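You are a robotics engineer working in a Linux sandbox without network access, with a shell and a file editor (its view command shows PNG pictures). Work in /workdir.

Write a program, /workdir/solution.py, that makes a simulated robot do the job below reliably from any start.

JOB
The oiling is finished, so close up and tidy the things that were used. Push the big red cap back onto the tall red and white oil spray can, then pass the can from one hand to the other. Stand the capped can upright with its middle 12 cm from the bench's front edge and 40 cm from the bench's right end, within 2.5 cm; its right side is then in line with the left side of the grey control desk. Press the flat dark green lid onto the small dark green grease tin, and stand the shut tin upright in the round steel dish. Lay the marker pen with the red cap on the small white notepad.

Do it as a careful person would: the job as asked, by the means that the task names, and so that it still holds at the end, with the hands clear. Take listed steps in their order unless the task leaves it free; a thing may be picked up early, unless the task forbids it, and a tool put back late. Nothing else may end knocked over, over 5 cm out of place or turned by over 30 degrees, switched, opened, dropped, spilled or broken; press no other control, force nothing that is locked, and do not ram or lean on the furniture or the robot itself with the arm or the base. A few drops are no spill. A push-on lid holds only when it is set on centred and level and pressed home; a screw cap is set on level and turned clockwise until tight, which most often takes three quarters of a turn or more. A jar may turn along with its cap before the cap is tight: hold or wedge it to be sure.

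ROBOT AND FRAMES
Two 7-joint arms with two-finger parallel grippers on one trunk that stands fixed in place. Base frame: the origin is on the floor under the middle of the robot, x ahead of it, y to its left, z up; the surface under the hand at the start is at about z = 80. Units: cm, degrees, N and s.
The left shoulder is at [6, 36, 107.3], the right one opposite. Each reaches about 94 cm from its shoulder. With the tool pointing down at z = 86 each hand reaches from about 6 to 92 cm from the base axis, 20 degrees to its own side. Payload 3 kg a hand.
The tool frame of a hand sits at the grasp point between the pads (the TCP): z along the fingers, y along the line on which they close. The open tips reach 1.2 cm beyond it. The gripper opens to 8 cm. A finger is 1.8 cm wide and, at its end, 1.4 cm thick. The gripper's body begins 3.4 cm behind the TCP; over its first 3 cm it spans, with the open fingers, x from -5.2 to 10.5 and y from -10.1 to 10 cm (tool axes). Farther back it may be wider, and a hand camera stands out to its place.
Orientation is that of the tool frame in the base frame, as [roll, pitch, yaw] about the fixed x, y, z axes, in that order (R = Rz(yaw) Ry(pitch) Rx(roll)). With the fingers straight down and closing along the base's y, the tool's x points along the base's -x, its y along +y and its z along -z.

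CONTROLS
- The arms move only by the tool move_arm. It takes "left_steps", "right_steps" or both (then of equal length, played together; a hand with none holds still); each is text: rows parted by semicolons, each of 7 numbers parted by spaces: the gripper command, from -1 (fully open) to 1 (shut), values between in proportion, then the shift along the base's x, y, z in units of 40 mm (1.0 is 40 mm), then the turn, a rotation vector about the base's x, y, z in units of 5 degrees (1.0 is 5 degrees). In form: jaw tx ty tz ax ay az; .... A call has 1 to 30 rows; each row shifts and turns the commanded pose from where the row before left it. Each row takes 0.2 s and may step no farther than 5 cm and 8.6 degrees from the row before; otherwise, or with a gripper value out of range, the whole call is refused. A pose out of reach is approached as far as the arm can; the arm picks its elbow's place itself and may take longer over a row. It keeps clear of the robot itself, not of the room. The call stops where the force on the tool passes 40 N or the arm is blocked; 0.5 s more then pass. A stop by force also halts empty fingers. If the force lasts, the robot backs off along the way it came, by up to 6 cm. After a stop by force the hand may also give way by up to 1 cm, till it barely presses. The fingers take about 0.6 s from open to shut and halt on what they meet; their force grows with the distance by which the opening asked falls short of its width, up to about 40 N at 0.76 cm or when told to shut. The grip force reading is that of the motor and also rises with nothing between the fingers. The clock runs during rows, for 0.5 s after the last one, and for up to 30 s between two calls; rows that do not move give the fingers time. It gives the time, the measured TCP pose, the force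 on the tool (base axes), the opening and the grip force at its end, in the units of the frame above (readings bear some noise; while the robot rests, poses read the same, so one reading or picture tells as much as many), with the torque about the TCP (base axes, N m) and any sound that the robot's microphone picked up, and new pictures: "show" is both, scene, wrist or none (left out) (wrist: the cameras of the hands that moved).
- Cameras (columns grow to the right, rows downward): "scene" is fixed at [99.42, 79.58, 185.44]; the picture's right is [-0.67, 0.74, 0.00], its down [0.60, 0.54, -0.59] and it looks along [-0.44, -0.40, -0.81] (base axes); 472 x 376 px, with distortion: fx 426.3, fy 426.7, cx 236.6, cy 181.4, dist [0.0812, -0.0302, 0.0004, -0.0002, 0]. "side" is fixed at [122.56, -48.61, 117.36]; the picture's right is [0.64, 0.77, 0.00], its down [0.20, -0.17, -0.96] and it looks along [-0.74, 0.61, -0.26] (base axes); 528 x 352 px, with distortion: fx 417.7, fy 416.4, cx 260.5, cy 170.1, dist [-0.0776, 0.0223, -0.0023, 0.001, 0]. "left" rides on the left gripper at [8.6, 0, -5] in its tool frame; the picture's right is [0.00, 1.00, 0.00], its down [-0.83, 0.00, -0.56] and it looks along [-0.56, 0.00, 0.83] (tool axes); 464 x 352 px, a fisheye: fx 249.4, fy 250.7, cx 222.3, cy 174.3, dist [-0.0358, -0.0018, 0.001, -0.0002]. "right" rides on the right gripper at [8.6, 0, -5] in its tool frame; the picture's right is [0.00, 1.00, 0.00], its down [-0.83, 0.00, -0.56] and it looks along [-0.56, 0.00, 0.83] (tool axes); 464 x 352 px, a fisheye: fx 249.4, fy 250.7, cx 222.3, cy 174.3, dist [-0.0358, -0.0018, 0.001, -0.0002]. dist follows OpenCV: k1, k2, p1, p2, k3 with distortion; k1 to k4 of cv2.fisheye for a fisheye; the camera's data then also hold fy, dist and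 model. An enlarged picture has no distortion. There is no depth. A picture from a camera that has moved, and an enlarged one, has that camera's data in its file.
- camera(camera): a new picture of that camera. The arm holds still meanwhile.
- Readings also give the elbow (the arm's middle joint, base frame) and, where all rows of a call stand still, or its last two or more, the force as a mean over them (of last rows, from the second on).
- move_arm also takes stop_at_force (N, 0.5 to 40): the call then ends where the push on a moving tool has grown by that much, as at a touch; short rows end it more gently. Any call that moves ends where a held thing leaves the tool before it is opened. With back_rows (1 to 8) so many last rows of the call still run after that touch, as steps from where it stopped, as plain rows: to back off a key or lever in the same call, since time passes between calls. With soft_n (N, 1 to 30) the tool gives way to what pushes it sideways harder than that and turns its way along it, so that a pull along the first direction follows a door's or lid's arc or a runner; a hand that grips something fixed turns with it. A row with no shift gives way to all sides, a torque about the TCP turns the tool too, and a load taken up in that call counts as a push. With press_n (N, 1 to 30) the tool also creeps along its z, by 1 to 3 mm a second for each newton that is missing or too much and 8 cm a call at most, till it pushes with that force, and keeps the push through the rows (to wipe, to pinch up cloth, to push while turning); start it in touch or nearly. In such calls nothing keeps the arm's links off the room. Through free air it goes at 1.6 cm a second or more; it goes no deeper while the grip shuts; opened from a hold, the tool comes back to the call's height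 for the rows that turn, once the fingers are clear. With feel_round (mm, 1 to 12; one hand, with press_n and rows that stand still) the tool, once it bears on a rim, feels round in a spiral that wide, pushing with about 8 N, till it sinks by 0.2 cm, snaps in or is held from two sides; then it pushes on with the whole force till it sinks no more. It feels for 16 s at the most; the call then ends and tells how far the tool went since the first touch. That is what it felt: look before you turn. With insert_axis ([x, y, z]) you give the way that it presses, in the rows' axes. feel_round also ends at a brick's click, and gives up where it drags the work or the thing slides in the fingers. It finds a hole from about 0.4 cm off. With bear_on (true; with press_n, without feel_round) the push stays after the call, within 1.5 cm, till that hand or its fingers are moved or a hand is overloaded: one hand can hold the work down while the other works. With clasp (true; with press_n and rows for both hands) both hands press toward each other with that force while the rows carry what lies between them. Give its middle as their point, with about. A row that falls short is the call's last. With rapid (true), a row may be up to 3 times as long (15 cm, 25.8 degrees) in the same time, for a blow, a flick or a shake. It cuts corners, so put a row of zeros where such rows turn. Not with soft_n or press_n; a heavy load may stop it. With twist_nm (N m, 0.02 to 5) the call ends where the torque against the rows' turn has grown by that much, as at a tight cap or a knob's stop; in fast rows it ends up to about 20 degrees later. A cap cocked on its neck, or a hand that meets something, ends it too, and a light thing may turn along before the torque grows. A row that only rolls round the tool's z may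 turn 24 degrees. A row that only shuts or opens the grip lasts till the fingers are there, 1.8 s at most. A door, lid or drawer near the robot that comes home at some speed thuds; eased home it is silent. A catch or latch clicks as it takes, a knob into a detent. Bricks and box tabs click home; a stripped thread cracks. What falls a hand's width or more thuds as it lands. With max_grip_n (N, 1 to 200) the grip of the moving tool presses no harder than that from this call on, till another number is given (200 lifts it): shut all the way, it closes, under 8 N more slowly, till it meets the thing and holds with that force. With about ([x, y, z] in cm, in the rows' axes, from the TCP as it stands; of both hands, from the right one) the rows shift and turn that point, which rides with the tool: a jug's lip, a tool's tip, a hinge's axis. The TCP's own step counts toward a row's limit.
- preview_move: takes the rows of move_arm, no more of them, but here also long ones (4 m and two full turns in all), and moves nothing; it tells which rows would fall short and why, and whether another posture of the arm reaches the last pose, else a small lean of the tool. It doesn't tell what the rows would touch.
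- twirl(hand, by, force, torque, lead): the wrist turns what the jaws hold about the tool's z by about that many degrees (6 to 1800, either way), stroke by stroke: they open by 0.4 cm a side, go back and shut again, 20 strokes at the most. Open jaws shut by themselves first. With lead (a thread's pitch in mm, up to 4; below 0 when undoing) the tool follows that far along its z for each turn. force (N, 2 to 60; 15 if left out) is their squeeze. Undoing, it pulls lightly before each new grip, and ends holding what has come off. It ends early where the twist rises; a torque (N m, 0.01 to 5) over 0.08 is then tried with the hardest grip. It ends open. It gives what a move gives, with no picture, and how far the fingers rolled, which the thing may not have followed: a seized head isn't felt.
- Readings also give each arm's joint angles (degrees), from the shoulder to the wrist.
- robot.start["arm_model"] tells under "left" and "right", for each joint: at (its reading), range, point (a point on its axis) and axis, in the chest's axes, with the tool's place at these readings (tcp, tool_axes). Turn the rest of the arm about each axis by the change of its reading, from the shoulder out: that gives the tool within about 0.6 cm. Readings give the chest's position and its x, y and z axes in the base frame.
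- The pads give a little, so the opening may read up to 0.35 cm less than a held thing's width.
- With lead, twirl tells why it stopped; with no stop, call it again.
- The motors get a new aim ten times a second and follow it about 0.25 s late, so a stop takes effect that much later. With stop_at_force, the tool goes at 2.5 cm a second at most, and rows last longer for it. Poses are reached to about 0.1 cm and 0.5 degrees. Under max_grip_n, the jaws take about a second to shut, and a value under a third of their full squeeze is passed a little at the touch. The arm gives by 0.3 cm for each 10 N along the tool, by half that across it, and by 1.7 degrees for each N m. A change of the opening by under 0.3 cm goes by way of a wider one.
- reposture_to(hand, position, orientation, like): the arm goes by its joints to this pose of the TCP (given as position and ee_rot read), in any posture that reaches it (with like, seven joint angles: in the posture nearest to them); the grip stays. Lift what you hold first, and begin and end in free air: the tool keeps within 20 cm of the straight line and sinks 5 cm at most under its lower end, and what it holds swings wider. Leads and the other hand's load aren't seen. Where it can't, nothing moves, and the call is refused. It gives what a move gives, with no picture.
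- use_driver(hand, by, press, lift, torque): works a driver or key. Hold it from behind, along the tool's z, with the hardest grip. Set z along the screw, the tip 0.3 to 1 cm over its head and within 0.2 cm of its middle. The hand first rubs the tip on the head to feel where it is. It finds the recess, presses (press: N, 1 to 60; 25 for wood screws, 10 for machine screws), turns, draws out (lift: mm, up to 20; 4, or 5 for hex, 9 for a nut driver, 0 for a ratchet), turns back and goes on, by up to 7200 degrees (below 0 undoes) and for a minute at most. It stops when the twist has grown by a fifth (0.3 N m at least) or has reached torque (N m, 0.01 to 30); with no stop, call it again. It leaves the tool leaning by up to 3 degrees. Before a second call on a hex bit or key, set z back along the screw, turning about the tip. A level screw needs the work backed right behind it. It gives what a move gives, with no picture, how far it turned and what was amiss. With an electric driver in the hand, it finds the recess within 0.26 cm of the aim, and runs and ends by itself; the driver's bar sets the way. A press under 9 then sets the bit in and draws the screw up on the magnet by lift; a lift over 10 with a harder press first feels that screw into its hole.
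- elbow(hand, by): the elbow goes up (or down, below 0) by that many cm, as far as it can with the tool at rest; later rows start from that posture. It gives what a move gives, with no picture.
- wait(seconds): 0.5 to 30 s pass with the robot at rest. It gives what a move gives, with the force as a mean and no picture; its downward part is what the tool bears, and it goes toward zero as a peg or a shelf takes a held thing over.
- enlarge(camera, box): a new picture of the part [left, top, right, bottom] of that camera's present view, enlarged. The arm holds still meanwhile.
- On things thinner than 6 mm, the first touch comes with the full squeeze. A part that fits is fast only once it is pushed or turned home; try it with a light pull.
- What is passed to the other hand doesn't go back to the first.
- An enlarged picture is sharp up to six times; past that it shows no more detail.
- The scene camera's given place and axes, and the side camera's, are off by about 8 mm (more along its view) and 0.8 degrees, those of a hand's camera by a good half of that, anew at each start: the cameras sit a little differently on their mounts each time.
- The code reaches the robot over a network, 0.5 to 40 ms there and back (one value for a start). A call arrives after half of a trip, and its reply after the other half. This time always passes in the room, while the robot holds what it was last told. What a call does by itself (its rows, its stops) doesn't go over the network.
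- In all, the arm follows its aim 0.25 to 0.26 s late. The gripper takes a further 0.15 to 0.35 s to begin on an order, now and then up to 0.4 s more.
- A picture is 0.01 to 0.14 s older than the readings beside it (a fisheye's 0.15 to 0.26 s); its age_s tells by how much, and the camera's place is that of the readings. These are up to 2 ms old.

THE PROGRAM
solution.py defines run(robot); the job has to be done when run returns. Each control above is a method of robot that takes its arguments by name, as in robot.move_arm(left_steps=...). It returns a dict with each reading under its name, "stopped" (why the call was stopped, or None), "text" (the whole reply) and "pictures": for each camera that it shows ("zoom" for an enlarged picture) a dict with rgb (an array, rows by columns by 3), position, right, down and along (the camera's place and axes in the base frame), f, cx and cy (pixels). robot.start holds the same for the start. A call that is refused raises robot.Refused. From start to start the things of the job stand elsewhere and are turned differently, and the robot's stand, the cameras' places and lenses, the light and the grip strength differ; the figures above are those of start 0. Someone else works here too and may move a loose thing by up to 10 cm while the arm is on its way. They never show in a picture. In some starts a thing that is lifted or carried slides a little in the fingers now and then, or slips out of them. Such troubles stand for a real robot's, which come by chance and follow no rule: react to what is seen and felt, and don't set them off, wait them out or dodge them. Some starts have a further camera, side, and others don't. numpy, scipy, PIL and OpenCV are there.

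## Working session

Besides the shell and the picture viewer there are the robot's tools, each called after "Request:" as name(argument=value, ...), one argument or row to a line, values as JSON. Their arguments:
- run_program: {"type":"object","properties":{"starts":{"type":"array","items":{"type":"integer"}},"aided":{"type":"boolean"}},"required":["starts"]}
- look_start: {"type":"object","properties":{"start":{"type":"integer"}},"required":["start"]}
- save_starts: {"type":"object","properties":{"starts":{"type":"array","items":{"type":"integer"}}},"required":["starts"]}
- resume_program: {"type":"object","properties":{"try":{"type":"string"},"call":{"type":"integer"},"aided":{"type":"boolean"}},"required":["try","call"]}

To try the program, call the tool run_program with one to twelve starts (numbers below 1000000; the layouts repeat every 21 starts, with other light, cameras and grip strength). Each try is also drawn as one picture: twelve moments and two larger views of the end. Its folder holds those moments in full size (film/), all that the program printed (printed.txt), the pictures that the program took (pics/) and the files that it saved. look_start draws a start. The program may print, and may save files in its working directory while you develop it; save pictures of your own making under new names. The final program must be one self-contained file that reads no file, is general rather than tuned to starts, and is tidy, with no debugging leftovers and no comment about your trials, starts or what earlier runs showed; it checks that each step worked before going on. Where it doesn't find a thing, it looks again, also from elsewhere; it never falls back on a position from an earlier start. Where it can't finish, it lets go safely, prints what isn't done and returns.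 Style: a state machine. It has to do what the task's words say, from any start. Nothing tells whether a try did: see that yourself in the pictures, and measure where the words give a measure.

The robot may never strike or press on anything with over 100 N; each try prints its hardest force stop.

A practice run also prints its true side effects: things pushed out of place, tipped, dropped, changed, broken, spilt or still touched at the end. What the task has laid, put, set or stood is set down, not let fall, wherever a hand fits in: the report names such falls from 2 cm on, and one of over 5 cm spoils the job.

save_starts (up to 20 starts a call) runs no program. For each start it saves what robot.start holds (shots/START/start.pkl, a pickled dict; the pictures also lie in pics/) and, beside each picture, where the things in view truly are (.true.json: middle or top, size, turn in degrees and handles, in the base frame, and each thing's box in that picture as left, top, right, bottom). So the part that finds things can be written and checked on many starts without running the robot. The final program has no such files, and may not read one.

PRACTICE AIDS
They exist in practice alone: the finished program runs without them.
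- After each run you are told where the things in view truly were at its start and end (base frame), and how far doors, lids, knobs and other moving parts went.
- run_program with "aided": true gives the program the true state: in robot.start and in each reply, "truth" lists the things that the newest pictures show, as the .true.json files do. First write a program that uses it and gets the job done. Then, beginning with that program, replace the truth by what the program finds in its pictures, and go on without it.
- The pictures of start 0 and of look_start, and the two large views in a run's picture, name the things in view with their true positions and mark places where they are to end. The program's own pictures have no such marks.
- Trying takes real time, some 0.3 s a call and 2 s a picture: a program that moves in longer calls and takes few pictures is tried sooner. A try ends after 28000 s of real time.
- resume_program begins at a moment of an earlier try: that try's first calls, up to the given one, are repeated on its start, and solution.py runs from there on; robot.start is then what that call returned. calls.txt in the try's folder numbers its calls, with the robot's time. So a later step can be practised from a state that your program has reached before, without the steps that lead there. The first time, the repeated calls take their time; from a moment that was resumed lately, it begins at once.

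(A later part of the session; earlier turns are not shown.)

```bash
cd /workdir; cat src/a_head.py src/b_world.py src/c_arm.py
```

```text
"""Caps the oil can, passes it on and stands it; shuts the grease tin and
stands it in the dish; lays the marker pen on the notepad.

Lengths are in cm, angles in degrees, forces in N.  A pose of a hand is
[x, y, z, yaw, pitch]: at yaw 0 and pitch 0 the fingers point down and close
along the base's y; pitch turns the hand about the closing line, which thus
always stays level.
"""
import math
from dataclasses import dataclass, replace

import cv2
import numpy as np
from scipy.spatial.transform import Rotation

BENCH = 80.0                    # height of the bench top
CAN_PLACE = (12.0, 40.0)        # from the bench's front edge and right end
WORK_DEPTH = 28.0               # the equipment begins this far from the front edge
WORK_LENGTH = 105.0
UP = np.array([0.0, 0.0, 1.0])
CAMERA_PLACE = np.array([8.6, 0.0, -5.03])      # in the tool frame
CAMERA_LOOK = np.array([-0.562, 0.0, 0.827])


class Setback(Exception):
    """A step did not work; the job goes on from a new look at the bench."""


def heading(yaw):
    """The level unit vector of that yaw."""
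    return np.array([math.cos(math.radians(yaw)), math.sin(math.radians(yaw)), 0.0])


def wrapped(angle, period=360.0):
    return (angle + period / 2) % period - period / 2


def unit(v):
    return v / (np.linalg.norm(v, axis=-1, keepdims=True) + 1e-12)


def ramp(value, low, high):
    return np.clip((value - low) / (high - low), 0, 1)


def tool_axes(poses):
    turn = Rotation.from_euler("yz", np.asarray(poses)[..., [4, 3]], degrees=True)
    return turn.as_matrix() @ np.diag([-1.0, 1.0, -1.0])


def raised(pose, by):
    return pose + [0.0, 0.0, by, 0.0, 0.0]


def at_height(pose, z):
    return raised(pose, z - pose[2])


def retreat(poses):
    """Where an open hand goes to leave a thing: back along its fingers and, if it lies on its side, on and up."""
    back = -tool_axes(poses)[..., 2] @ np.eye(3, 5)
    return raised(poses + 7 * back, 0.5), raised(poses + 15 * back, 14.5)


# --------------------------------------------------------------- the things

@dataclass(frozen=True)
class Solid:
    """An upright prism whose plan is a rectangle with a rounded border; a hollow one is a bowl."""
    x: float
    y: float
    yaw: float
    half_length: float
    half_width: float
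    border: float
    top: float
    hollow: bool = False

    def distance(self, points):
        c, s, _ = heading(self.yaw)
        dx, dy = points[..., 0] - self.x, points[..., 1] - self.y
        u = np.abs(c * dx + s * dy) - self.half_length
        v = np.abs(c * dy - s * dx) - self.half_width
        aside = outside(u, v) - self.border
        if self.hollow:
            aside = np.maximum(aside, -aside - 0.3 - DISH_FLARE * np.maximum(self.top - points[..., 2], 0))
        return outside(aside, points[..., 2] - self.top)


def outside(a, b):
    """Signed distance from the quadrant a < 0, b < 0."""
    return np.hypot(np.maximum(a, 0), np.maximum(b, 0)) + np.minimum(np.maximum(a, b), 0)


@dataclass(frozen=True)
class Kind:
    radius: float
    length: float               # along its axis
    grip: float = 0.0           # how far over its foot it is picked up when it stands upright

    @property
    def squat(self):
        return self.length < 4 * self.radius

    @property
    def turn_grip(self):
        """How far from its foot it is held to be stood up."""
        return self.length - 1.0 if self.squat else 9.5


KINDS = {
    "can": Kind(3.3, 16.2), "capped can": Kind(3.3, 17.6, 15.2), "cap": Kind(3.3, 4.55, 2.1),
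    "tin": Kind(2.25, 5.0, 2.6), "shut tin": Kind(2.35, 5.25, 4.8), "lid": Kind(2.35, 0.9, 1.38),
    "pen": Kind(0.9, 13.5), "dish": Kind(7.5, 4.2), "pad": Kind(3.8, 12.7),
}
PAD_THICKNESS = 0.8
DISH_FLOOR = 1.4
DISH_FLARE = 0.43               # how its wall leans outward


@dataclass(frozen=True)
class Thing:
    """Where a thing is: its middle, what it rests on, and how it is turned.  Lying, its top points along yaw."""
    kind: str
    x: float
    y: float
    yaw: float = 0.0
    lying: bool = False
    upturned: bool = False
    floor: float = BENCH

    @property
    def size(self):
        return KINDS[self.kind]

    @property
    def xy(self):
        return np.array([self.x, self.y])

    @property
    def height(self):
        if self.kind == "pad":
            return PAD_THICKNESS
        return 2 * self.size.radius if self.lying else self.size.length

    @property
    def grip(self):
        """How far over its floor the TCP holds it."""
        if self.lying:
            return self.size.radius + 0.65
        return self.size.length - 1.2 if self.upturned else self.size.grip

    @property
    def toppled(self):
        return self.upturned or (self.lying and self.kind not in ("pen", "pad"))

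    @property
    def perched(self):
        """Whether it is a cap or lid that rests on its base."""
        return self.kind in ("cap", "lid") and self.floor > BENCH + 3

    def at(self, xy, **changes):
        return replace(self, x=float(xy[0]), y=float(xy[1]), **changes)

    def gap(self, xy):
        return float(np.linalg.norm(self.xy - np.asarray(xy)[:2]))

    def is_like(self, other):
        """Whether it rests as the other does, and about there."""
        return (self.lying, self.upturned) == (other.lying, other.upturned) and self.gap(other.xy) < 1.2

    def turn_from(self, other):
        """By how much it lies turned against the other, whichever way round."""
        return wrapped(self.yaw - other.yaw, 180) if self.lying else 0.0

    def pointing_as(self, known):
        """The ends of a squat thing look alike, so one that still lies there is taken to point as it did."""
        if self.size.squat and self.lying and known.lying and self.gap(known.xy) < 4:
            return replace(self, yaw=known.yaw + self.turn_from(known))
        return self

    def solid(self):
        top, radius = self.floor + self.height, self.size.radius
        if self.lying:
            return Solid(self.x, self.y, self.yaw, self.size.length / 2, radius, 0.0, top)
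        return Solid(self.x, self.y, 0.0, 0.0, 0.0, radius, top, self.kind == "dish")

    def footprint(self, margin=0.0):
        """Points round its foot."""
        solid = self.solid()
        along, across = heading(solid.yaw), heading(solid.yaw + 90)
        turn = np.linspace(0, 2 * np.pi, 24, endpoint=False)[:, None]
        c, s = np.cos(turn), np.sin(turn)
        u = np.clip(1.42 * c, -1, 1) * solid.half_length + c * (solid.border + margin)
        v = np.clip(1.42 * s, -1, 1) * solid.half_width + s * (solid.border + margin)
        return np.array([self.x, self.y, self.floor]) + u * along + v * across

    def hull(self, margin):
        foot = self.footprint(margin)
        return np.vstack([foot - margin * UP, foot + (self.height + margin) * UP])


@dataclass(frozen=True)
class Bench:
    """The front right corner of the bench, and the way that leads inward from its front edge."""
    x: float
    y: float
    yaw: float

    def to_base(self, depth, length):
        return (np.array([self.x, self.y]) + np.multiply.outer(depth, heading(self.yaw)[:2])
                + np.multiply.outer(length, heading(self.yaw + 90)[:2]))

    def to_bench(self, xy):
        offset = np.asarray(xy)[..., :2] - [self.x, self.y]
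        return offset @ heading(self.yaw)[:2], offset @ heading(self.yaw + 90)[:2]

    def block(self, depths, lengths, height):
        x, y = self.to_base(np.mean(depths), np.mean(lengths))
        return Solid(x, y, self.yaw, np.ptp(depths) / 2, np.ptp(lengths) / 2, 0.0, BENCH + height)

    def equipment(self):
        """Bounds of the trays, terminals, cables and machines behind the work area, and of the cabinet beside it."""
        return [self.block((29.5, 80), (-5, 45), 1.8), self.block((35, 80), (-5, 45), 3.4),
                self.block((31, 80), (45, 160), 5.2), self.block((33, 80), (66, 86), 8.5),
                self.block((37, 80), (34, 160), 8.0), self.block((42, 80), (-5, 160), 34.0),
                self.block((26, 90), (-90, -16), 25.0)]


# ----------------------------------------------------------------- the arms

def box_points(xs, ys, zs, step=2.2):
    """Points on the faces of a box, as balls [x, y, z, radius] of no size."""
    ticks = [np.linspace(a, b, math.ceil((b - a) / step) + 1) for a, b in (xs, ys, zs)]
    grid = np.stack(np.meshgrid(*ticks), -1).reshape(-1, 3)
    on_face = ((grid == grid.min(0)) | (grid == grid.max(0))).any(1)
    return np.pad(grid[on_face], ((0, 0), (0, 1)))


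HAND_BALLS = np.vstack([
    box_points((-3.2, 3.2), (-10.1, 10.1), (-9.0, -3.4), 2.9),
    box_points((-5.2, -4.2), (-4.0, 4.0), (-9.0, -3.6), 2.9),
    box_points((5.0, 10.5), (-2.5, 2.5), (-8.0, -3.6), 2.9),
    [[0, 0, -back, 5.0] for back in (12, 16, 20, 23)],
    [[-4.6, side, -13, 2.6] for side in (-4.6, 4.6)],
])
FOREARM_BALLS = np.array([      # inward along the wrist's hinge, back toward the elbow, radius
    [-2, 0, 5.4], [1.5, 0, 5.4], [5.5, 0, 5.6], [9, 0, 5.7], [9, 7, 4.5], [7, 15, 5.0], [1, 24, 6.5]])


def finger_balls(opening):
    """The fingers, and their tips once more where they are about to grip."""
    return np.array([[0, side * (opening / 2 + out), z, radius] for side in (-1, 1)
                     for out, z, radius in ((0.7, 0.5, 0.8), (1.0, -1.0, 1.0), (1.5, -2.6, 1.2), (0.0, 0.5, 0.6))])


class Linkage:
    """The kinematics of an arm, for many postures at once."""

    def __init__(self, start, side):
        model, chest = start["arm_model"][side], np.array(start["chest position"])
        frame = np.array(start["chest axes"])
        self.angles = np.radians(model["at"])
        self.limits = np.radians(model["range"])
        self.points = np.array(model["point"]) @ frame + chest
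        self.axes = unit(np.array(model["axis"]) @ frame)
        self.tcp = np.array(model["tcp"]) @ frame + chest
        self.tool = (np.array(model["tool_axes"]) @ frame).T

    def forward(self, joints):
        turn, shift = np.tile(np.eye(3), (len(joints), 1, 1)), np.zeros((len(joints), 3))
        points, axes = [], []
        for point, axis, angle in zip(self.points, self.axes, (joints - self.angles).T):
            points.append(turn @ point + shift)
            axes.append(turn @ axis)
            turn = turn @ Rotation.from_rotvec(angle[:, None] * axis).as_matrix()
            shift = points[-1] - turn @ point
        return turn @ self.tcp + shift, turn @ self.tool, np.stack(points, 1), np.stack(axes, 1)

    def follow(self, joints, poses, rounds):
        """Joint angles that come nearer to the poses, and by how many cm they still miss."""
        wanted = tool_axes(poses)
        for left in range(rounds, -1, -1):
            tcp, tool, points, axes = self.forward(joints)
            twist = Rotation.from_matrix(wanted @ tool.transpose(0, 2, 1)).as_rotvec()
            error = np.hstack([(poses[:, :3] - tcp) / 30, twist])
            if not left:
                return joints, 30 * np.linalg.norm(error, axis=1)
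            effect = np.concatenate([np.cross(axes, tcp[:, None] - points) / 30, axes], 2)
            damped = effect.transpose(0, 2, 1) @ effect + 1e-3 * np.eye(6)
            step = (effect @ np.linalg.solve(damped, error[..., None]))[..., 0]
            step /= np.maximum(1, np.abs(step).max(1, keepdims=True) / 0.6)
            joints = np.clip(joints + step, *self.limits.T)

    def slack(self, joints):
        """Degrees left to the nearest joint stop, or to a stretched elbow."""
        to_stop = np.minimum(joints - self.limits[:, 0], self.limits[:, 1] - joints).min(1)
        return np.minimum(np.degrees(to_stop), np.degrees(joints[:, 3]) - 36)

    def forearm_balls(self, joints, outward):
        _, _, points, axes = self.forward(joints)
        elbow, wrist, hinge = points[:, 3], points[:, 5], -outward * axes[:, 5]
        back = unit(elbow - wrist)
        return wrist[:, None] + FOREARM_BALLS[:, :2] @ np.stack([hinge, back], 1), FOREARM_BALLS[:, 2]


class Arm:
    """One arm: where it is, what it would clear, and how it moves."""

    def __init__(self, robot, side):
        self.robot, self.side = robot, side
        self.outward = 1.0 if side == "left" else -1.0
        self.linkage = Linkage(robot.start, side)
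        self.yaws = -self.outward * np.arange(-90.0, 226.0, 15.0)
        self.home = np.array([42.0, self.outward * 46, BENCH + 30, 0.0, 0.0])
        self.camera_shift = np.zeros(3)
        self.opening = 8.0
        self.load = None
        self.snapped = False
        self.missed_aims = []
        self.pose = np.zeros(5)
        self.read(robot.start)
        self.aim = self.position, self.axes

    def read(self, reply):
        self.position = np.array(reply[self.side + "_position"], float)
        self.axes = Rotation.from_euler("xyz", reply[self.side + "_ee_rot"], degrees=True).as_matrix()
        self.joints = np.radians(reply[self.side + "_joint angles"])
        self.width = reply[self.side + "_gripper_width"]
        self.force = np.array(reply.get(self.side + "_mean force", reply[self.side + "_wrist_force"]))
        self.snapped |= "snap" in str(reply.get("heard"))
        yaw = math.degrees(math.atan2(-self.axes[0, 1], self.axes[1, 1]))
        pitch = math.degrees(math.atan2(self.axes[2, 0], -self.axes[2, 2]))
        self.pose = np.r_[self.position, self.pose[3] + wrapped(yaw - self.pose[3]), pitch]
        return reply

    def survey(self, poses, solids, opening=8.0, load=None):
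        """For poses of any shape: the room round the arm, and its joints' slack.  A load needs half the room."""
        flat = poses.reshape(-1, 5)
        joints = np.tile(self.joints, (len(flat), 1))
        for part in (0.2, 0.4, 0.6, 0.8):
            joints, _ = self.linkage.follow(joints, self.pose + part * (flat - self.pose), 1)
        joints, miss = self.linkage.follow(joints, flat, 5)
        slack = np.where(miss < 0.3, self.linkage.slack(joints), -20 - miss)

        def in_base(points):
            return flat[:, None, :3] + points @ tool_axes(flat).transpose(0, 2, 1)

        balls = np.vstack([HAND_BALLS, finger_balls(opening)])
        forearm, forearm_radii = self.linkage.forearm_balls(joints, self.outward)
        centres, radii = np.hstack([forearm, in_base(balls[:, :3])]), np.r_[forearm_radii, balls[:, 3]]
        body = len(forearm_radii) + len(HAND_BALLS)
        rooms = [(centres[:, :body, 2] - radii[:body]).min(1) - BENCH]
        rooms += [(solid.distance(centres) - radii).min(1) for solid in solids]
        if load:
            foot = in_base(load.foot())
            rooms += [2 * solid.distance(foot).min(1) for solid in solids]
        return np.min(rooms, 0).reshape(poses.shape[:-1]), slack.reshape(poses.shape[:-1])

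    def play(self, steps, **options):
        """Plays rows [shift in cm, turn in degrees] from the last aim; returns the last reply."""
        jaw = 1 - self.opening / 4
        rows = [" ".join(f"{v:.5f}" for v in (jaw, *step[:3] / 4, *step[3:] / 5)) for step in steps]
        for first in range(0, len(rows), 24):           # under half a turn a call, so that the yaw can be followed
            text = "; ".join(rows[first:first + 24])
            reply = self.read(self.robot.move_arm(**{self.side + "_steps": text}, **options))
            if reply["stopped"]:
                break
        position, axes = self.aim
        for step in steps:
            position, axes = position + step[:3], Rotation.from_rotvec(step[3:], degrees=True).as_matrix() @ axes
        self.aim = (self.position, self.axes) if reply["stopped"] or "press_n" in options else (position, axes)
        if self.load and self.width < self.load.width - 1.0:
            lost, self.load = self.load, None
            raise Setback(f"the {lost.name} slipped out of the {self.side} hand")
        return reply

    def rest(self, rows, **options):
        return self.play(np.zeros((rows, 6)), **options)

    def halt(self):
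        self.rest(1)
        self.aim = self.position, self.axes

    def steps(self, poses, pace):
        """Rows that lead straight from pose to pose, with a halt at each corner."""
        steps, before, axes = [], np.r_[self.aim[0], self.pose[3:]], self.aim[1]
        lean = Rotation.from_matrix(tool_axes(before) @ axes.T).as_rotvec(degrees=True)
        if np.linalg.norm(lean) > 1.5:
            count = math.ceil(np.linalg.norm(lean) / 7.0)
            steps, axes = [np.r_[0, 0, 0, lean / count]] * count + [np.zeros(6)], tool_axes(before)
        for pose in poses:
            change = pose - before
            if steps and np.abs(change).max() < 0.05:
                continue
            count = math.ceil(max(np.linalg.norm(change[:3]) / pace, np.linalg.norm(change[3:]) / 7.0, 1))
            for after in tool_axes(np.linspace(before, pose, count + 1)[1:]):
                steps.append(np.r_[change[:3] / count, Rotation.from_matrix(after @ axes.T).as_rotvec(degrees=True)])
                axes = after
            steps.append(np.zeros(6))
            before = pose
        return np.array(steps[:-1])

    def error(self, pose):
        turn = Rotation.from_matrix(tool_axes(pose) @ self.axes.T).as_rotvec(degrees=True)
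        return np.r_[pose[:3] - self.position, turn]

    def move(self, *poses, pace=4.0):
        """Goes through the poses in free air."""
        for _ in range(3):
            steps = self.steps(poses, min(pace, 2.0) if self.load else pace)
            stopped = self.play(steps)["stopped"]
            error, poses = self.error(poses[-1]), poses[-1:]
            if stopped or (np.linalg.norm(error[:3]) < 0.4 and np.linalg.norm(error[3:]) < 1.5):
                break
            self.aim = self.position, self.axes
        if stopped or np.linalg.norm(error[:3]) > 3 or np.linalg.norm(error[3:]) > 10:
            self.missed_aims.append(poses[-1])
            raise Setback(f"the {self.side} arm fell short of its aim: {stopped or 'out of reach'}")

    def settle(self, pose, within):
        """Takes out the little by which the arm stays off its aim."""
        for _ in range(4):
            error = self.error(pose)
            if np.linalg.norm(error[:3]) < within and np.linalg.norm(error[3:]) < 0.7:
                break
            self.play([0.7 * error])

    def feel(self, shift, force, pace=0.5):
        """Shifts slowly; tells whether it met something on the way."""
        count = max(1, math.ceil(np.linalg.norm(shift) / pace))
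        return bool(self.play(np.tile(np.r_[shift / count, 0, 0, 0], (count, 1)), stop_at_force=force)["stopped"])

    def descend(self, pose):
        """Goes down to the pose, on guard against anything that has been put in the way."""
        self.move(at_height(pose, self.position[2]))
        if self.feel((pose[2] - self.position[2]) * UP, 5.0):
            self.missed_aims.append(pose)
            raise Setback(f"the {self.side} hand met something on its way down")

    def creep(self, pose, pace, force):
        """Sinks to the pose in short steps, steering onto the plumb line through it, till it meets that force."""
        self.rest(2)
        idle = self.force[2]
        for _ in range(math.ceil((self.position[2] - pose[2]) / pace) + 3):
            error = self.error(pose)
            if self.force[2] > idle + force or error[2] > -0.1:
                break
            self.play([np.r_[0.8 * error[:2], -pace, 0, 0, 0]])

    def lift_elbow(self):
        """Undoes the swing to the side that the elbow takes on, move by move."""
        self.read(self.robot.elbow(hand=self.side, by=20))
        self.aim = self.position, self.axes

    def set_opening(self, opening):
        self.opening = opening
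        self.rest(1)
```

```bash
cd /workdir; cat src/d_plan.py src/e_view.py
```

```text
# ----------------------------------------------------------------- planning

GOOD_RATING = 0.6
FAIR_RATING = 0.2
LEAST_RATING = -1.5
SIDE_GRIP = 7.8                 # how far over its foot the can is taken from the side
CARRY_HEIGHT = 0.6              # a load goes low, so that it does not fall far if it slips
TURN_HEIGHT = 4.0               # how far over the bench a toppled thing is turned
LOOK_DISTANCE = 42.0
PITCHES = np.array([0.0, 8, -8, 16, -16, 26, -26])
BENDS = np.mgrid[-16:17:2.0, -16:17:2.0].reshape(2, -1).T       # to the side, after one and two thirds of a way
TURN_SHARES = ((1 / 3, 2 / 3), (0.0, 0.2), (0.8, 1.0))          # of the hand's turn, by then: evenly, late, early


@dataclass
class Load:
    """What a hand holds: the thing as it was picked up, and the hand's pose then."""
    name: str
    thing: Thing
    pose: np.ndarray
    width: float

    @property
    def offset(self):
        """How far the thing's middle lies ahead of the TCP; across, the fingers centre it."""
        return (self.thing.xy - self.pose[:2]) @ heading(self.pose[3])[:2]

    def carried(self, pose):
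        """The thing, with the hand at that pose."""
        change = pose - self.pose
        return self.thing.at(pose[:3] + self.offset * heading(pose[3]),
                             yaw=self.thing.yaw + change[3], floor=self.thing.floor + change[2])

    def pose_for(self, target, yaw):
        """The pose of that yaw which puts the thing's middle and foot at the target's."""
        xy = target.xy - self.offset * heading(yaw)[:2]
        return np.array([*xy, self.pose[2] + target.floor - self.thing.floor, yaw, self.pose[4]])

    @property
    def play(self):
        """How far it could slide down in the fingers and still be held."""
        return self.thing.floor + self.thing.height - self.pose[2] + 1.2

    def foot(self):
        """Points round its foot, slid down as far as it can, in the tool frame."""
        return (self.carried(self.pose).footprint() - self.play * UP - self.pose[:3]) @ tool_axes(self.pose)

    def height_over(self, level):
        """The height of the TCP at which it clears that level, even if it slides."""
        return level + self.thing.height + 1.2


@dataclass
class Transfer:
    rating: float
    arm: Arm
    pick: np.ndarray
    opening: float


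def opening_for(thing, spare=2.2):
    return min(8.0, 2 * thing.size.radius + spare)


def rate(room, slack):
    """About the room in cm, less for joints near their stops; an overlap counts double, more than 1 cm for little."""
    rating = np.interp(room, [-50, 0, 1, 3], [-100, 0, 1, 1.5]) - 0.05 * np.clip(14 - slack, 0, None)
    return np.where(slack > 3, rating, -99.0)


def rate_grips(arm, poses, solids, opening):
    """Rates poses by the room there and on the way down."""
    room, slack = arm.survey(np.stack([poses, raised(poses, 5.0)]), solids, opening)
    rating = rate(room.min(0), slack.min(0)) - 0.001 * np.abs(poses[..., 3] + 25 * arm.outward)
    for aim in arm.missed_aims:
        rating -= 0.7 * (np.linalg.norm((poses - aim) * [1, 1, 0, 0.15, 0], axis=-1) < 5)
    return rating


def grips(thing, yaws, pitches, ahead=0.0):
    """Poses [pitch, yaw] that hold the thing, that far ahead of its middle, with the fingertips just off its floor."""
    tips = 1.2 * np.cos(np.radians(pitches)) + 0.9 * np.abs(np.sin(np.radians(pitches)))
    heights = thing.floor + np.maximum(thing.grip, tips + 0.15)
    return np.array([[[*(thing.xy + ahead * heading(yaw)[:2]), z, yaw, pitch] for yaw in yaws]
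                     for z, pitch in zip(heights, pitches)])


def place_yaws(arm, target):
    """Yaws of the hand that put a thing down as target, and what each loses by laying it askew."""
    if not target.lying:
        return arm.yaws, 0.0
    yaws = wrapped(target.yaw, 180) + np.arange(-270.0, 271.0, 15.0)
    return yaws, np.minimum((wrapped(yaws - target.yaw, 180) / 40) ** 2, 1.2)


def swing_cost(turn, pitch):
    """What a turn of the hand loses; a tilted one that turns far swings its wrist out of reach."""
    return 0.001 * np.abs(turn) + 0.0007 * np.abs(pitch) * np.clip(np.abs(turn) - 120, 0, None)


def plan_transfer(arms, thing, target, solids, place_solids=None, steepest=16):
    """The best hand and grip to take a thing and put it down as target, tilted as before."""
    pitches = PITCHES[np.abs(PITCHES) <= steepest]
    off_centre = 3.5 if thing.lying else 0.5
    ways = [(2.2, 0.0), (1.0, 0.0), (1.0, off_centre), (1.0, -off_centre)]
    put_down, best = {}, None
    for arm in arms:
        yaws, askew = place_yaws(arm, target)
        places = grips(target, yaws, pitches)
        put_down[arm] = yaws, rate_grips(arm, places, place_solids or solids, opening_for(thing, 1.2)) - askew
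    for spare, ahead in ways:
        for arm in arms:
            yaws = wrapped(thing.yaw, 180) + np.array([-180.0, 0.0, 180.0]) if thing.lying else arm.yaws
            picks = grips(thing, yaws, pitches, ahead)
            end_yaws, ends = put_down[arm]
            onward = (ends[:, None] - swing_cost(end_yaws - yaws[:, None], pitches[:, None, None])).max(2)
            both = np.array([rate_grips(arm, picks, solids, opening_for(thing, spare)), onward])
            rating = (0.8 * both.min(0) + 0.2 * both.max(0) - 0.025 * np.abs(picks[..., 4])
                      - 0.25 * (2.2 - spare) - 0.2 * bool(ahead))
            if best is None or rating.max() > best.rating:
                best = Transfer(rating.max(), arm, picks.reshape(-1, 5)[rating.argmax()], opening_for(thing, spare))
        if best.rating > GOOD_RATING:
            break
    return best


def plan_place(arm, target, solids):
    """The best pose in which the arm puts down what it holds as target."""
    yaws, askew = place_yaws(arm, target)
    poses = np.array([arm.load.pose_for(target, yaw) for yaw in yaws])
    rating = rate_grips(arm, poses, solids, opening_for(target, 1.2)) - askew
    if rating.max() < LEAST_RATING:
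        arm.missed_aims.append(arm.load.pose)
        raise Setback(f"the {arm.side} hand does not get to the place for the {arm.load.name}")
    return poses[(rating - swing_cost(yaws - arm.pose[3], arm.pose[4])).argmax()]


def plan_side_grip(arm, xy, solids):
    """The rating and pose of the best grip from the side on a can that stands at xy."""
    yaws = np.arange(-130.0, -49.0, 10.0)
    poses = np.array([[[*(xy + back * heading(yaw)[:2]), BENCH + SIDE_GRIP, yaw, 90.0] for yaw in yaws]
                      for back in (0.5, 7.0)])
    room, slack = arm.survey(poses, solids)
    rating = rate(room.min(0), slack.min(0)) - 0.004 * np.abs(yaws + 90)
    return rating.max(), poses[0, rating.argmax()]


def plan_turn(arms, thing, spots, solids):
    """The best hand and grip to take a toppled thing and turn it over."""
    ahead = thing.size.length / 2 - thing.size.turn_grip if thing.lying else 0.0
    pitches = np.array([0.0, -12, -24] if thing.size.squat else [0.0])
    transfers = []
    for arm in arms:
        yaws = wrapped(thing.yaw) + np.array([-180.0, 180.0]) if thing.lying else arm.yaws
        for picks in grips(thing, yaws, pitches, ahead):
            pick_up = rate_grips(arm, picks, solids, opening_for(thing))
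            put_down, _, _ = plan_turned_place(arm, thing, picks[0, 4], spots, solids)
            transfers.append(Transfer(min(pick_up.max(), put_down), arm, picks[pick_up.argmax()], opening_for(thing)))
    return max(transfers, key=lambda transfer: transfer.rating)


def plan_turned_place(arm, thing, pitch, spots, solids):
    """The rating, and the poses before and after the turn, for the best spot to set down a thing taken at that pitch.

    A squat thing needs less than a quarter turn: let go, it settles by itself.  The flat lid has to be turned past
    its edge, and the hand that holds it so does not get right down to the bench.
    """
    if thing.lying:
        turn, height = 65 if thing.size.squat else 90, thing.size.turn_grip
    else:
        turn, height = (114, SIDE_GRIP) if thing.kind == "lid" else (80, thing.size.radius)
    after = np.array([[*spot.xy, BENCH + height, arm.outward * yaw, pitch + turn]
                      for spot in spots for yaw in (70, 90, 110)])
    before = raised(after, TURN_HEIGHT) * [1, 1, 1, 0, 0] + [0, 0, 0, arm.outward * 40, pitch]
    midway = (before + raised(after, TURN_HEIGHT)) / 2
    room, slack = arm.survey(np.stack([before, midway, after, *retreat(after)]), solids)
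    rating = rate(room.min(0), slack.min(0)) - 0.01 * np.linalg.norm(after[:, :2] - thing.xy, axis=1)
    return rating.max(), before[rating.argmax()], after[rating.argmax()]


def plan_look(arm, point, solids):
    """A pose whose camera looks down at the point, as steeply as it can; None if there is none."""
    poses = np.array([[0, 0, 0, yaw, pitch] for yaw in range(-60, 61, 15) for pitch in (26, 18, 10, 0, -10)], float)
    poses[:, :3] = point - tool_axes(poses) @ (CAMERA_PLACE + LOOK_DISTANCE * CAMERA_LOOK)
    room, slack = arm.survey(poses, solids)
    rating = np.where((room > 3) & (slack > 6), poses[:, 4] - 0.2 * np.abs(poses[:, 3]), -np.inf)
    return poses[rating.argmax()] if np.isfinite(rating.max()) else None


def along_way(values):
    """The values at 25 points of a way, from those at its four corners."""
    return np.interp(np.linspace(0, 3, 25), range(4), values)


def bent_paths(start, goal, bends, turn_shares=TURN_SHARES[0]):
    """For each pair of bends, 25 points or poses from the start to the goal; every eighth is a corner."""
    swerve = np.array([along_way([0, *bend, 0]) for bend in bends])
    paths = np.tile(np.linspace(start, goal, 25), (len(bends), 1, 1))
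    paths[..., :2] += swerve[..., None] * unit(goal[:2] - start[:2])[::-1] * [-1, 1]
    paths[..., 3:] = start[3:] + along_way([0, *turn_shares, 1])[:, None] * (goal - start)[3:]
    return paths


def path_risks(paths, thing, solids, bench):
    """For each path, its length weighted by how ill the thing would fare if it fell there."""
    middles = (paths[:, 1:, :2] + paths[:, :-1, :2]) / 2
    feet = np.pad(middles, ((0, 0), (0, 0), (0, 1)), constant_values=BENCH)
    on_things = np.max([ramp(replace(solid, hollow=False).distance(feet) - thing.size.radius, 1.5, 0.8)
                        * min(1.0, (solid.top - BENCH) * max(thing.height, 4) / 20) for solid in solids], 0)
    off_work_area = ramp(np.abs(bench.to_bench(middles)[0] - 16), 10.5, 12.5)
    return ((0.1 + on_things + 5 * off_work_area) * np.linalg.norm(np.diff(paths[..., :2], axis=1), axis=2)).sum(1)


def plan_route(arm, goal, solids, bench):
    """The corners of a way to the goal that clears everything.

    An empty hand goes up, across and down.  A load goes round other things, and rises only where it has to.
    """
    start, load = arm.pose, arm.load
    near = np.linalg.norm((goal - start)[:2]) < 3 and np.abs((goal - start)[3:]).max() < 10
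    if load:
        heights = load.height_over(BENCH + CARRY_HEIGHT) + np.r_[0:7:1.0, 7:28:1.5]
    else:
        heights = (max(start[2], goal[2]) if near else BENCH + 21) + np.r_[0:27:2.0]
    if load and not near:
        safest = path_risks(bent_paths(start, goal, BENDS), load.thing, solids, bench).argsort()[:4]
        bends = np.vstack([[0, 0], BENDS[safest], np.outer([4, -4, 8, -8, 13, -13], [1, 1])])
        timings = TURN_SHARES if abs(goal[3] - start[3]) > 20 else TURN_SHARES[:1]
        paths = np.vstack([bent_paths(start, goal, bends, shares) for shares in timings])
    else:
        paths = np.linspace(start, goal, 25)[None]
    poses = np.repeat(paths[:, None], len(heights), 1)
    poses[..., 2] = heights[:, None]

    def survey(poses):
        return arm.survey(poses, solids, max(arm.opening, arm.width), load)

    room, slack = survey(poses)
    ends, _ = survey(np.array([poses[0, 0, 0], at_height(goal, max(heights[0], goal[2]))]))
    wanted = np.minimum(2.2, np.linspace(*ends.clip(0.6), 25) + np.hanning(25) * 6)
    shortfall = np.maximum.accumulate(np.maximum(wanted - room, 0)[:, ::-1], 1)[:, ::-1] ** 2
    levels = (shortfall + (0.03 if load else 0.005) * heights[:, None]).argmin(1)
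    needed = heights[levels]
    if not load:
        return [at_height(pose, max(pose[2], needed.max())) for pose in (start, goal)] + [goal]

    needed[:, [0, -1]] = np.maximum(needed[:, [0, -1]], [start[2], goal[2]])
    stairs = np.minimum(np.maximum.accumulate(needed, 1)[:, 1:], np.maximum.accumulate(needed[:, ::-1], 1)[:, :0:-1])
    exposure = ((stairs - heights[0] + 1) * np.linalg.norm(np.diff(paths[..., :2], axis=1), axis=2)).sum(1)
    strained = np.take_along_axis(slack, levels[:, None], 1).min((1, 2)) < 3
    roundabout = np.arange(len(paths)) > 0
    best = (np.take_along_axis(shortfall, levels[:, None], 1).max((1, 2)) + 0.003 * exposure + 0.005 * roundabout
            + 0.02 * path_risks(paths, load.thing, solids, bench) + 5 * strained * (1 + roundabout)).argmin()

    corners, before = [], start[2]
    for k, height in enumerate(stairs[best]):
        if abs(height - before) > 0.05 or (k in (8, 16) and roundabout[best]):
            corners += [at_height(paths[best, k], before), at_height(paths[best, k], height)]
        before = height
    return [*corners, at_height(goal, before), goal]


# ----------------------------------------------------------------- pictures

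WIDE_BOX = [75, 25, 375, 325]
FINGER_BOX = [90, 200, 355, 351]
CLOSE_BOX = [120, 130, 330, 340]


def climb(score, start, steps, rounds=5):
    """Searches round the start on ever finer grids; returns the best point and its score."""
    best = np.array(start, float)
    grid = np.stack(np.meshgrid(*[np.arange(-2, 3)] * len(best)), -1).reshape(-1, len(best)) * steps
    for _ in range(rounds):
        scores = score(best + grid)
        best, grid = best + grid[scores.argmax()], grid / 2
    return best, float(scores.max())


def sample(image, pixels, border=cv2.BORDER_REPLICATE):
    """The image's values at pixels of any shape."""
    flat = pixels.reshape(-1, 2).astype(np.float32)
    rows = np.pad(flat, ((0, -len(flat) % 1024), (0, 0))).reshape(-1, 1024, 2)
    values = cv2.remap(image, rows, None, cv2.INTER_LINEAR, borderMode=border).reshape(-1, *image.shape[2:])
    return values[:len(flat)].reshape(pixels.shape[:-1] + image.shape[2:])


def blurred(image, sigma):
    return cv2.GaussianBlur(image, (0, 0), sigma)


def slopes(image):
    return cv2.Sobel(image, -1, 1, 0) / 8, cv2.Sobel(image, -1, 0, 1) / 8


class View:
    """An enlarged picture of a hand's camera."""

    def __init__(self, picture, arm):
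        self.arm, self.tcp, self.tool, self.width = arm, arm.position, arm.axes, arm.width
        self.given_place = np.array(picture["position"], float)
        self.axes = np.column_stack([picture["right"], picture["down"], picture["along"]])
        self.f, self.centre = picture["f"], np.array([picture["cx"], picture["cy"]])
        self.rgb = picture["rgb"].astype(np.float32)
        self.shade = np.log(self.rgb + 30)
        self.open = np.ones(self.rgb.shape[:2], np.float32)
        self.colours, self.edges = {}, {}

    @property
    def eye(self):
        return self.given_place + self.tool @ self.arm.camera_shift

    def project(self, points):
        seen = (points - self.eye) @ self.axes
        return seen[..., :2] / np.maximum(seen[..., 2:], 0.1) * self.f + self.centre

    def trace(self, points, tangents):
        """Pixels of points on lines, the lines' normals there, and the tangents' lengths in pixels."""
        pixels = self.project(points)
        along = (self.project(points + 0.01 * tangents) - pixels) * 100
        return pixels, unit(along[..., ::-1] * [1, -1]), np.linalg.norm(along, axis=-1)

    def hide(self, points):
        """Leaves the part of the picture that the points span out of all searches."""
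        hull = cv2.convexHull(np.clip(self.project(points), -2000, 2000).astype(np.int32))
        cv2.fillConvexPoly(self.open, hull, 0.0)

    def hide_fingers(self):
        for side in (-1, 1):
            corners = [[x, side * (self.width / 2 + y), z] for x in (-1.0, 1.0)
                       for y, z in ((-0.1, 1.45), (1.6, 1.45), (-0.1, -3.4), (4.5, -3.4))]
            self.hide(self.tcp + corners @ self.tool.T)

    def overlooks(self, xy):
        """Whether it looks down on that place steeply enough to tell what is there."""
        return np.linalg.norm(xy - self.eye[:2], axis=-1) < 2 * (self.eye[2] - BENCH)

    def shows(self, pixels):
        return sample(self.open, pixels, cv2.BORDER_CONSTANT)

    def step(self, points, tangents, image):
        """How much the image rises across the lines, to their left as the picture shows them."""
        pixels, normals, _ = self.trace(points, tangents)
        return sample(image, pixels + normals) - sample(image, pixels - normals), pixels

    def edge(self, pixels, normals, sigma):
        """Squared contrast across the normals and along them, at that blur."""
        if sigma not in self.edges:
            dx, dy = slopes(blurred(self.shade, 0.9))
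            self.edges[sigma] = blurred(np.dstack([(dx * dx).mean(2), (dx * dy).mean(2), (dy * dy).mean(2)]), sigma)
        xx, xy, yy = np.moveaxis(sample(self.edges[sigma], pixels), -1, 0)
        nx, ny = normals[..., 0], normals[..., 1]
        across = np.maximum(xx * nx * nx + 2 * xy * nx * ny + yy * ny * ny, 0)
        return across, xx + yy - across

    def read_colours(self, bench, things):
        """Maps how red, green and so on each pixel is, with the bare bench top as the grey."""
        xy = bench.to_base(*np.mgrid[1:WORK_DEPTH - 2, 1:WORK_LENGTH]).reshape(-1, 2)
        points = np.column_stack([xy, np.full(len(xy), BENCH)])
        for thing in things:
            points = points[replace(thing.solid(), hollow=False).distance(points) > 1.5]
        pixels = self.project(points)
        pixels = pixels[self.shows(pixels) > 0.99]
        grey = np.percentile(sample(self.rgb, pixels) if len(pixels) > 15 else self.rgb.reshape(-1, 3), 55, axis=0)
        r, g, b = np.moveaxis(blurred(self.rgb, 1.0) / grey, -1, 0)
        light = (r + g + b) / 3
        red, green, yellow = ((r - g) / (light + 0.1), (g - (r + b) / 2) / (light + 0.1),
                              (np.minimum(r, g) - b) / (light + 0.1))
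        grey = ramp(np.abs(red), 0.25, 0.12) * ramp(np.abs(yellow), 0.14, 0.08)
        greenish = ramp(green, 0.45, 0.3) * ramp(red, 0.1, 0.03)
        reddish = ramp(red, 0.12, 0.35) * ramp(yellow, 0.3, 0.15)
        self.colours = {
            "red": reddish,
            "bright red": reddish * ramp(r, 0.6, 0.8),
            "deep red": reddish * ramp(r, 0.85, 0.65),
            "red band": cv2.dilate(reddish, np.ones((5, 5))),
            "green": greenish * ramp(green, 0.02, 0.055) * ramp(light, 0.95, 0.8),
            "dark": greenish * ramp(green, -0.02, 0.03) * ramp(light, 0.7, 0.5),
            "dark band": cv2.dilate(ramp(light, 0.8, 0.6), np.ones((5, 5))),
            "cream": ramp(yellow, 0.05, 0.12) * ramp(yellow, 0.6, 0.45) * ramp(light, 0.25, 0.5),
            "white": grey * (0.6 * ramp(light, 0.55, 0.8) + 0.4 * ramp(light, 0.98, 1.12)),
            "light": grey * ramp(light, 0.6, 0.78),
            "pale": grey * ramp(light, 0.35, 0.55),
        }


def find_camera_shift(view):
    """By how much the camera sits off its given place, from where it sees the dark finger pads."""
    gap = view.width / 2
    corners = np.array([[0.88, gap, 1.34], [0.88, gap + 0.9, 1.34], [0.88, gap + 0.9, -0.58],
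                        [0.88, gap + 0.82, -0.58], [-0.88, gap + 0.82, -0.58], [-0.88, gap, -0.58], [-0.88, gap, 0.2]])
    lines = [(np.linspace(corners[k], corners[k + 1], 10)[2:-2], corners[k + 1] - corners[k]) for k in (0, 1, 3, 4, 5)]
    points = np.vstack([line * [1, side, 1] for line, _ in lines for side in (1, -1)])
    tangents = np.repeat([way * [side, 1, side] for _, way in lines for side in (1, -1)], 6, axis=0)
    points = view.eye + (points - CAMERA_PLACE) @ view.tool.T
    grey = view.shade.mean(2)

    def score(shifts, image):
        rise, _ = view.step(points - (shifts @ view.tool.T)[:, None], tangents @ view.tool.T, image)
        return rise.mean(1)

    coarse, fine = blurred(grey, 4.0), blurred(grey, 1.2)
    ticks = np.arange(-1.6, 1.61, 0.1)
    shifts = np.stack(np.meshgrid(ticks, ticks, ticks), -1).reshape(-1, 3)
    return climb(lambda shifts: score(shifts, fine), shifts[score(shifts, coarse).argmax()], 0.05)
```

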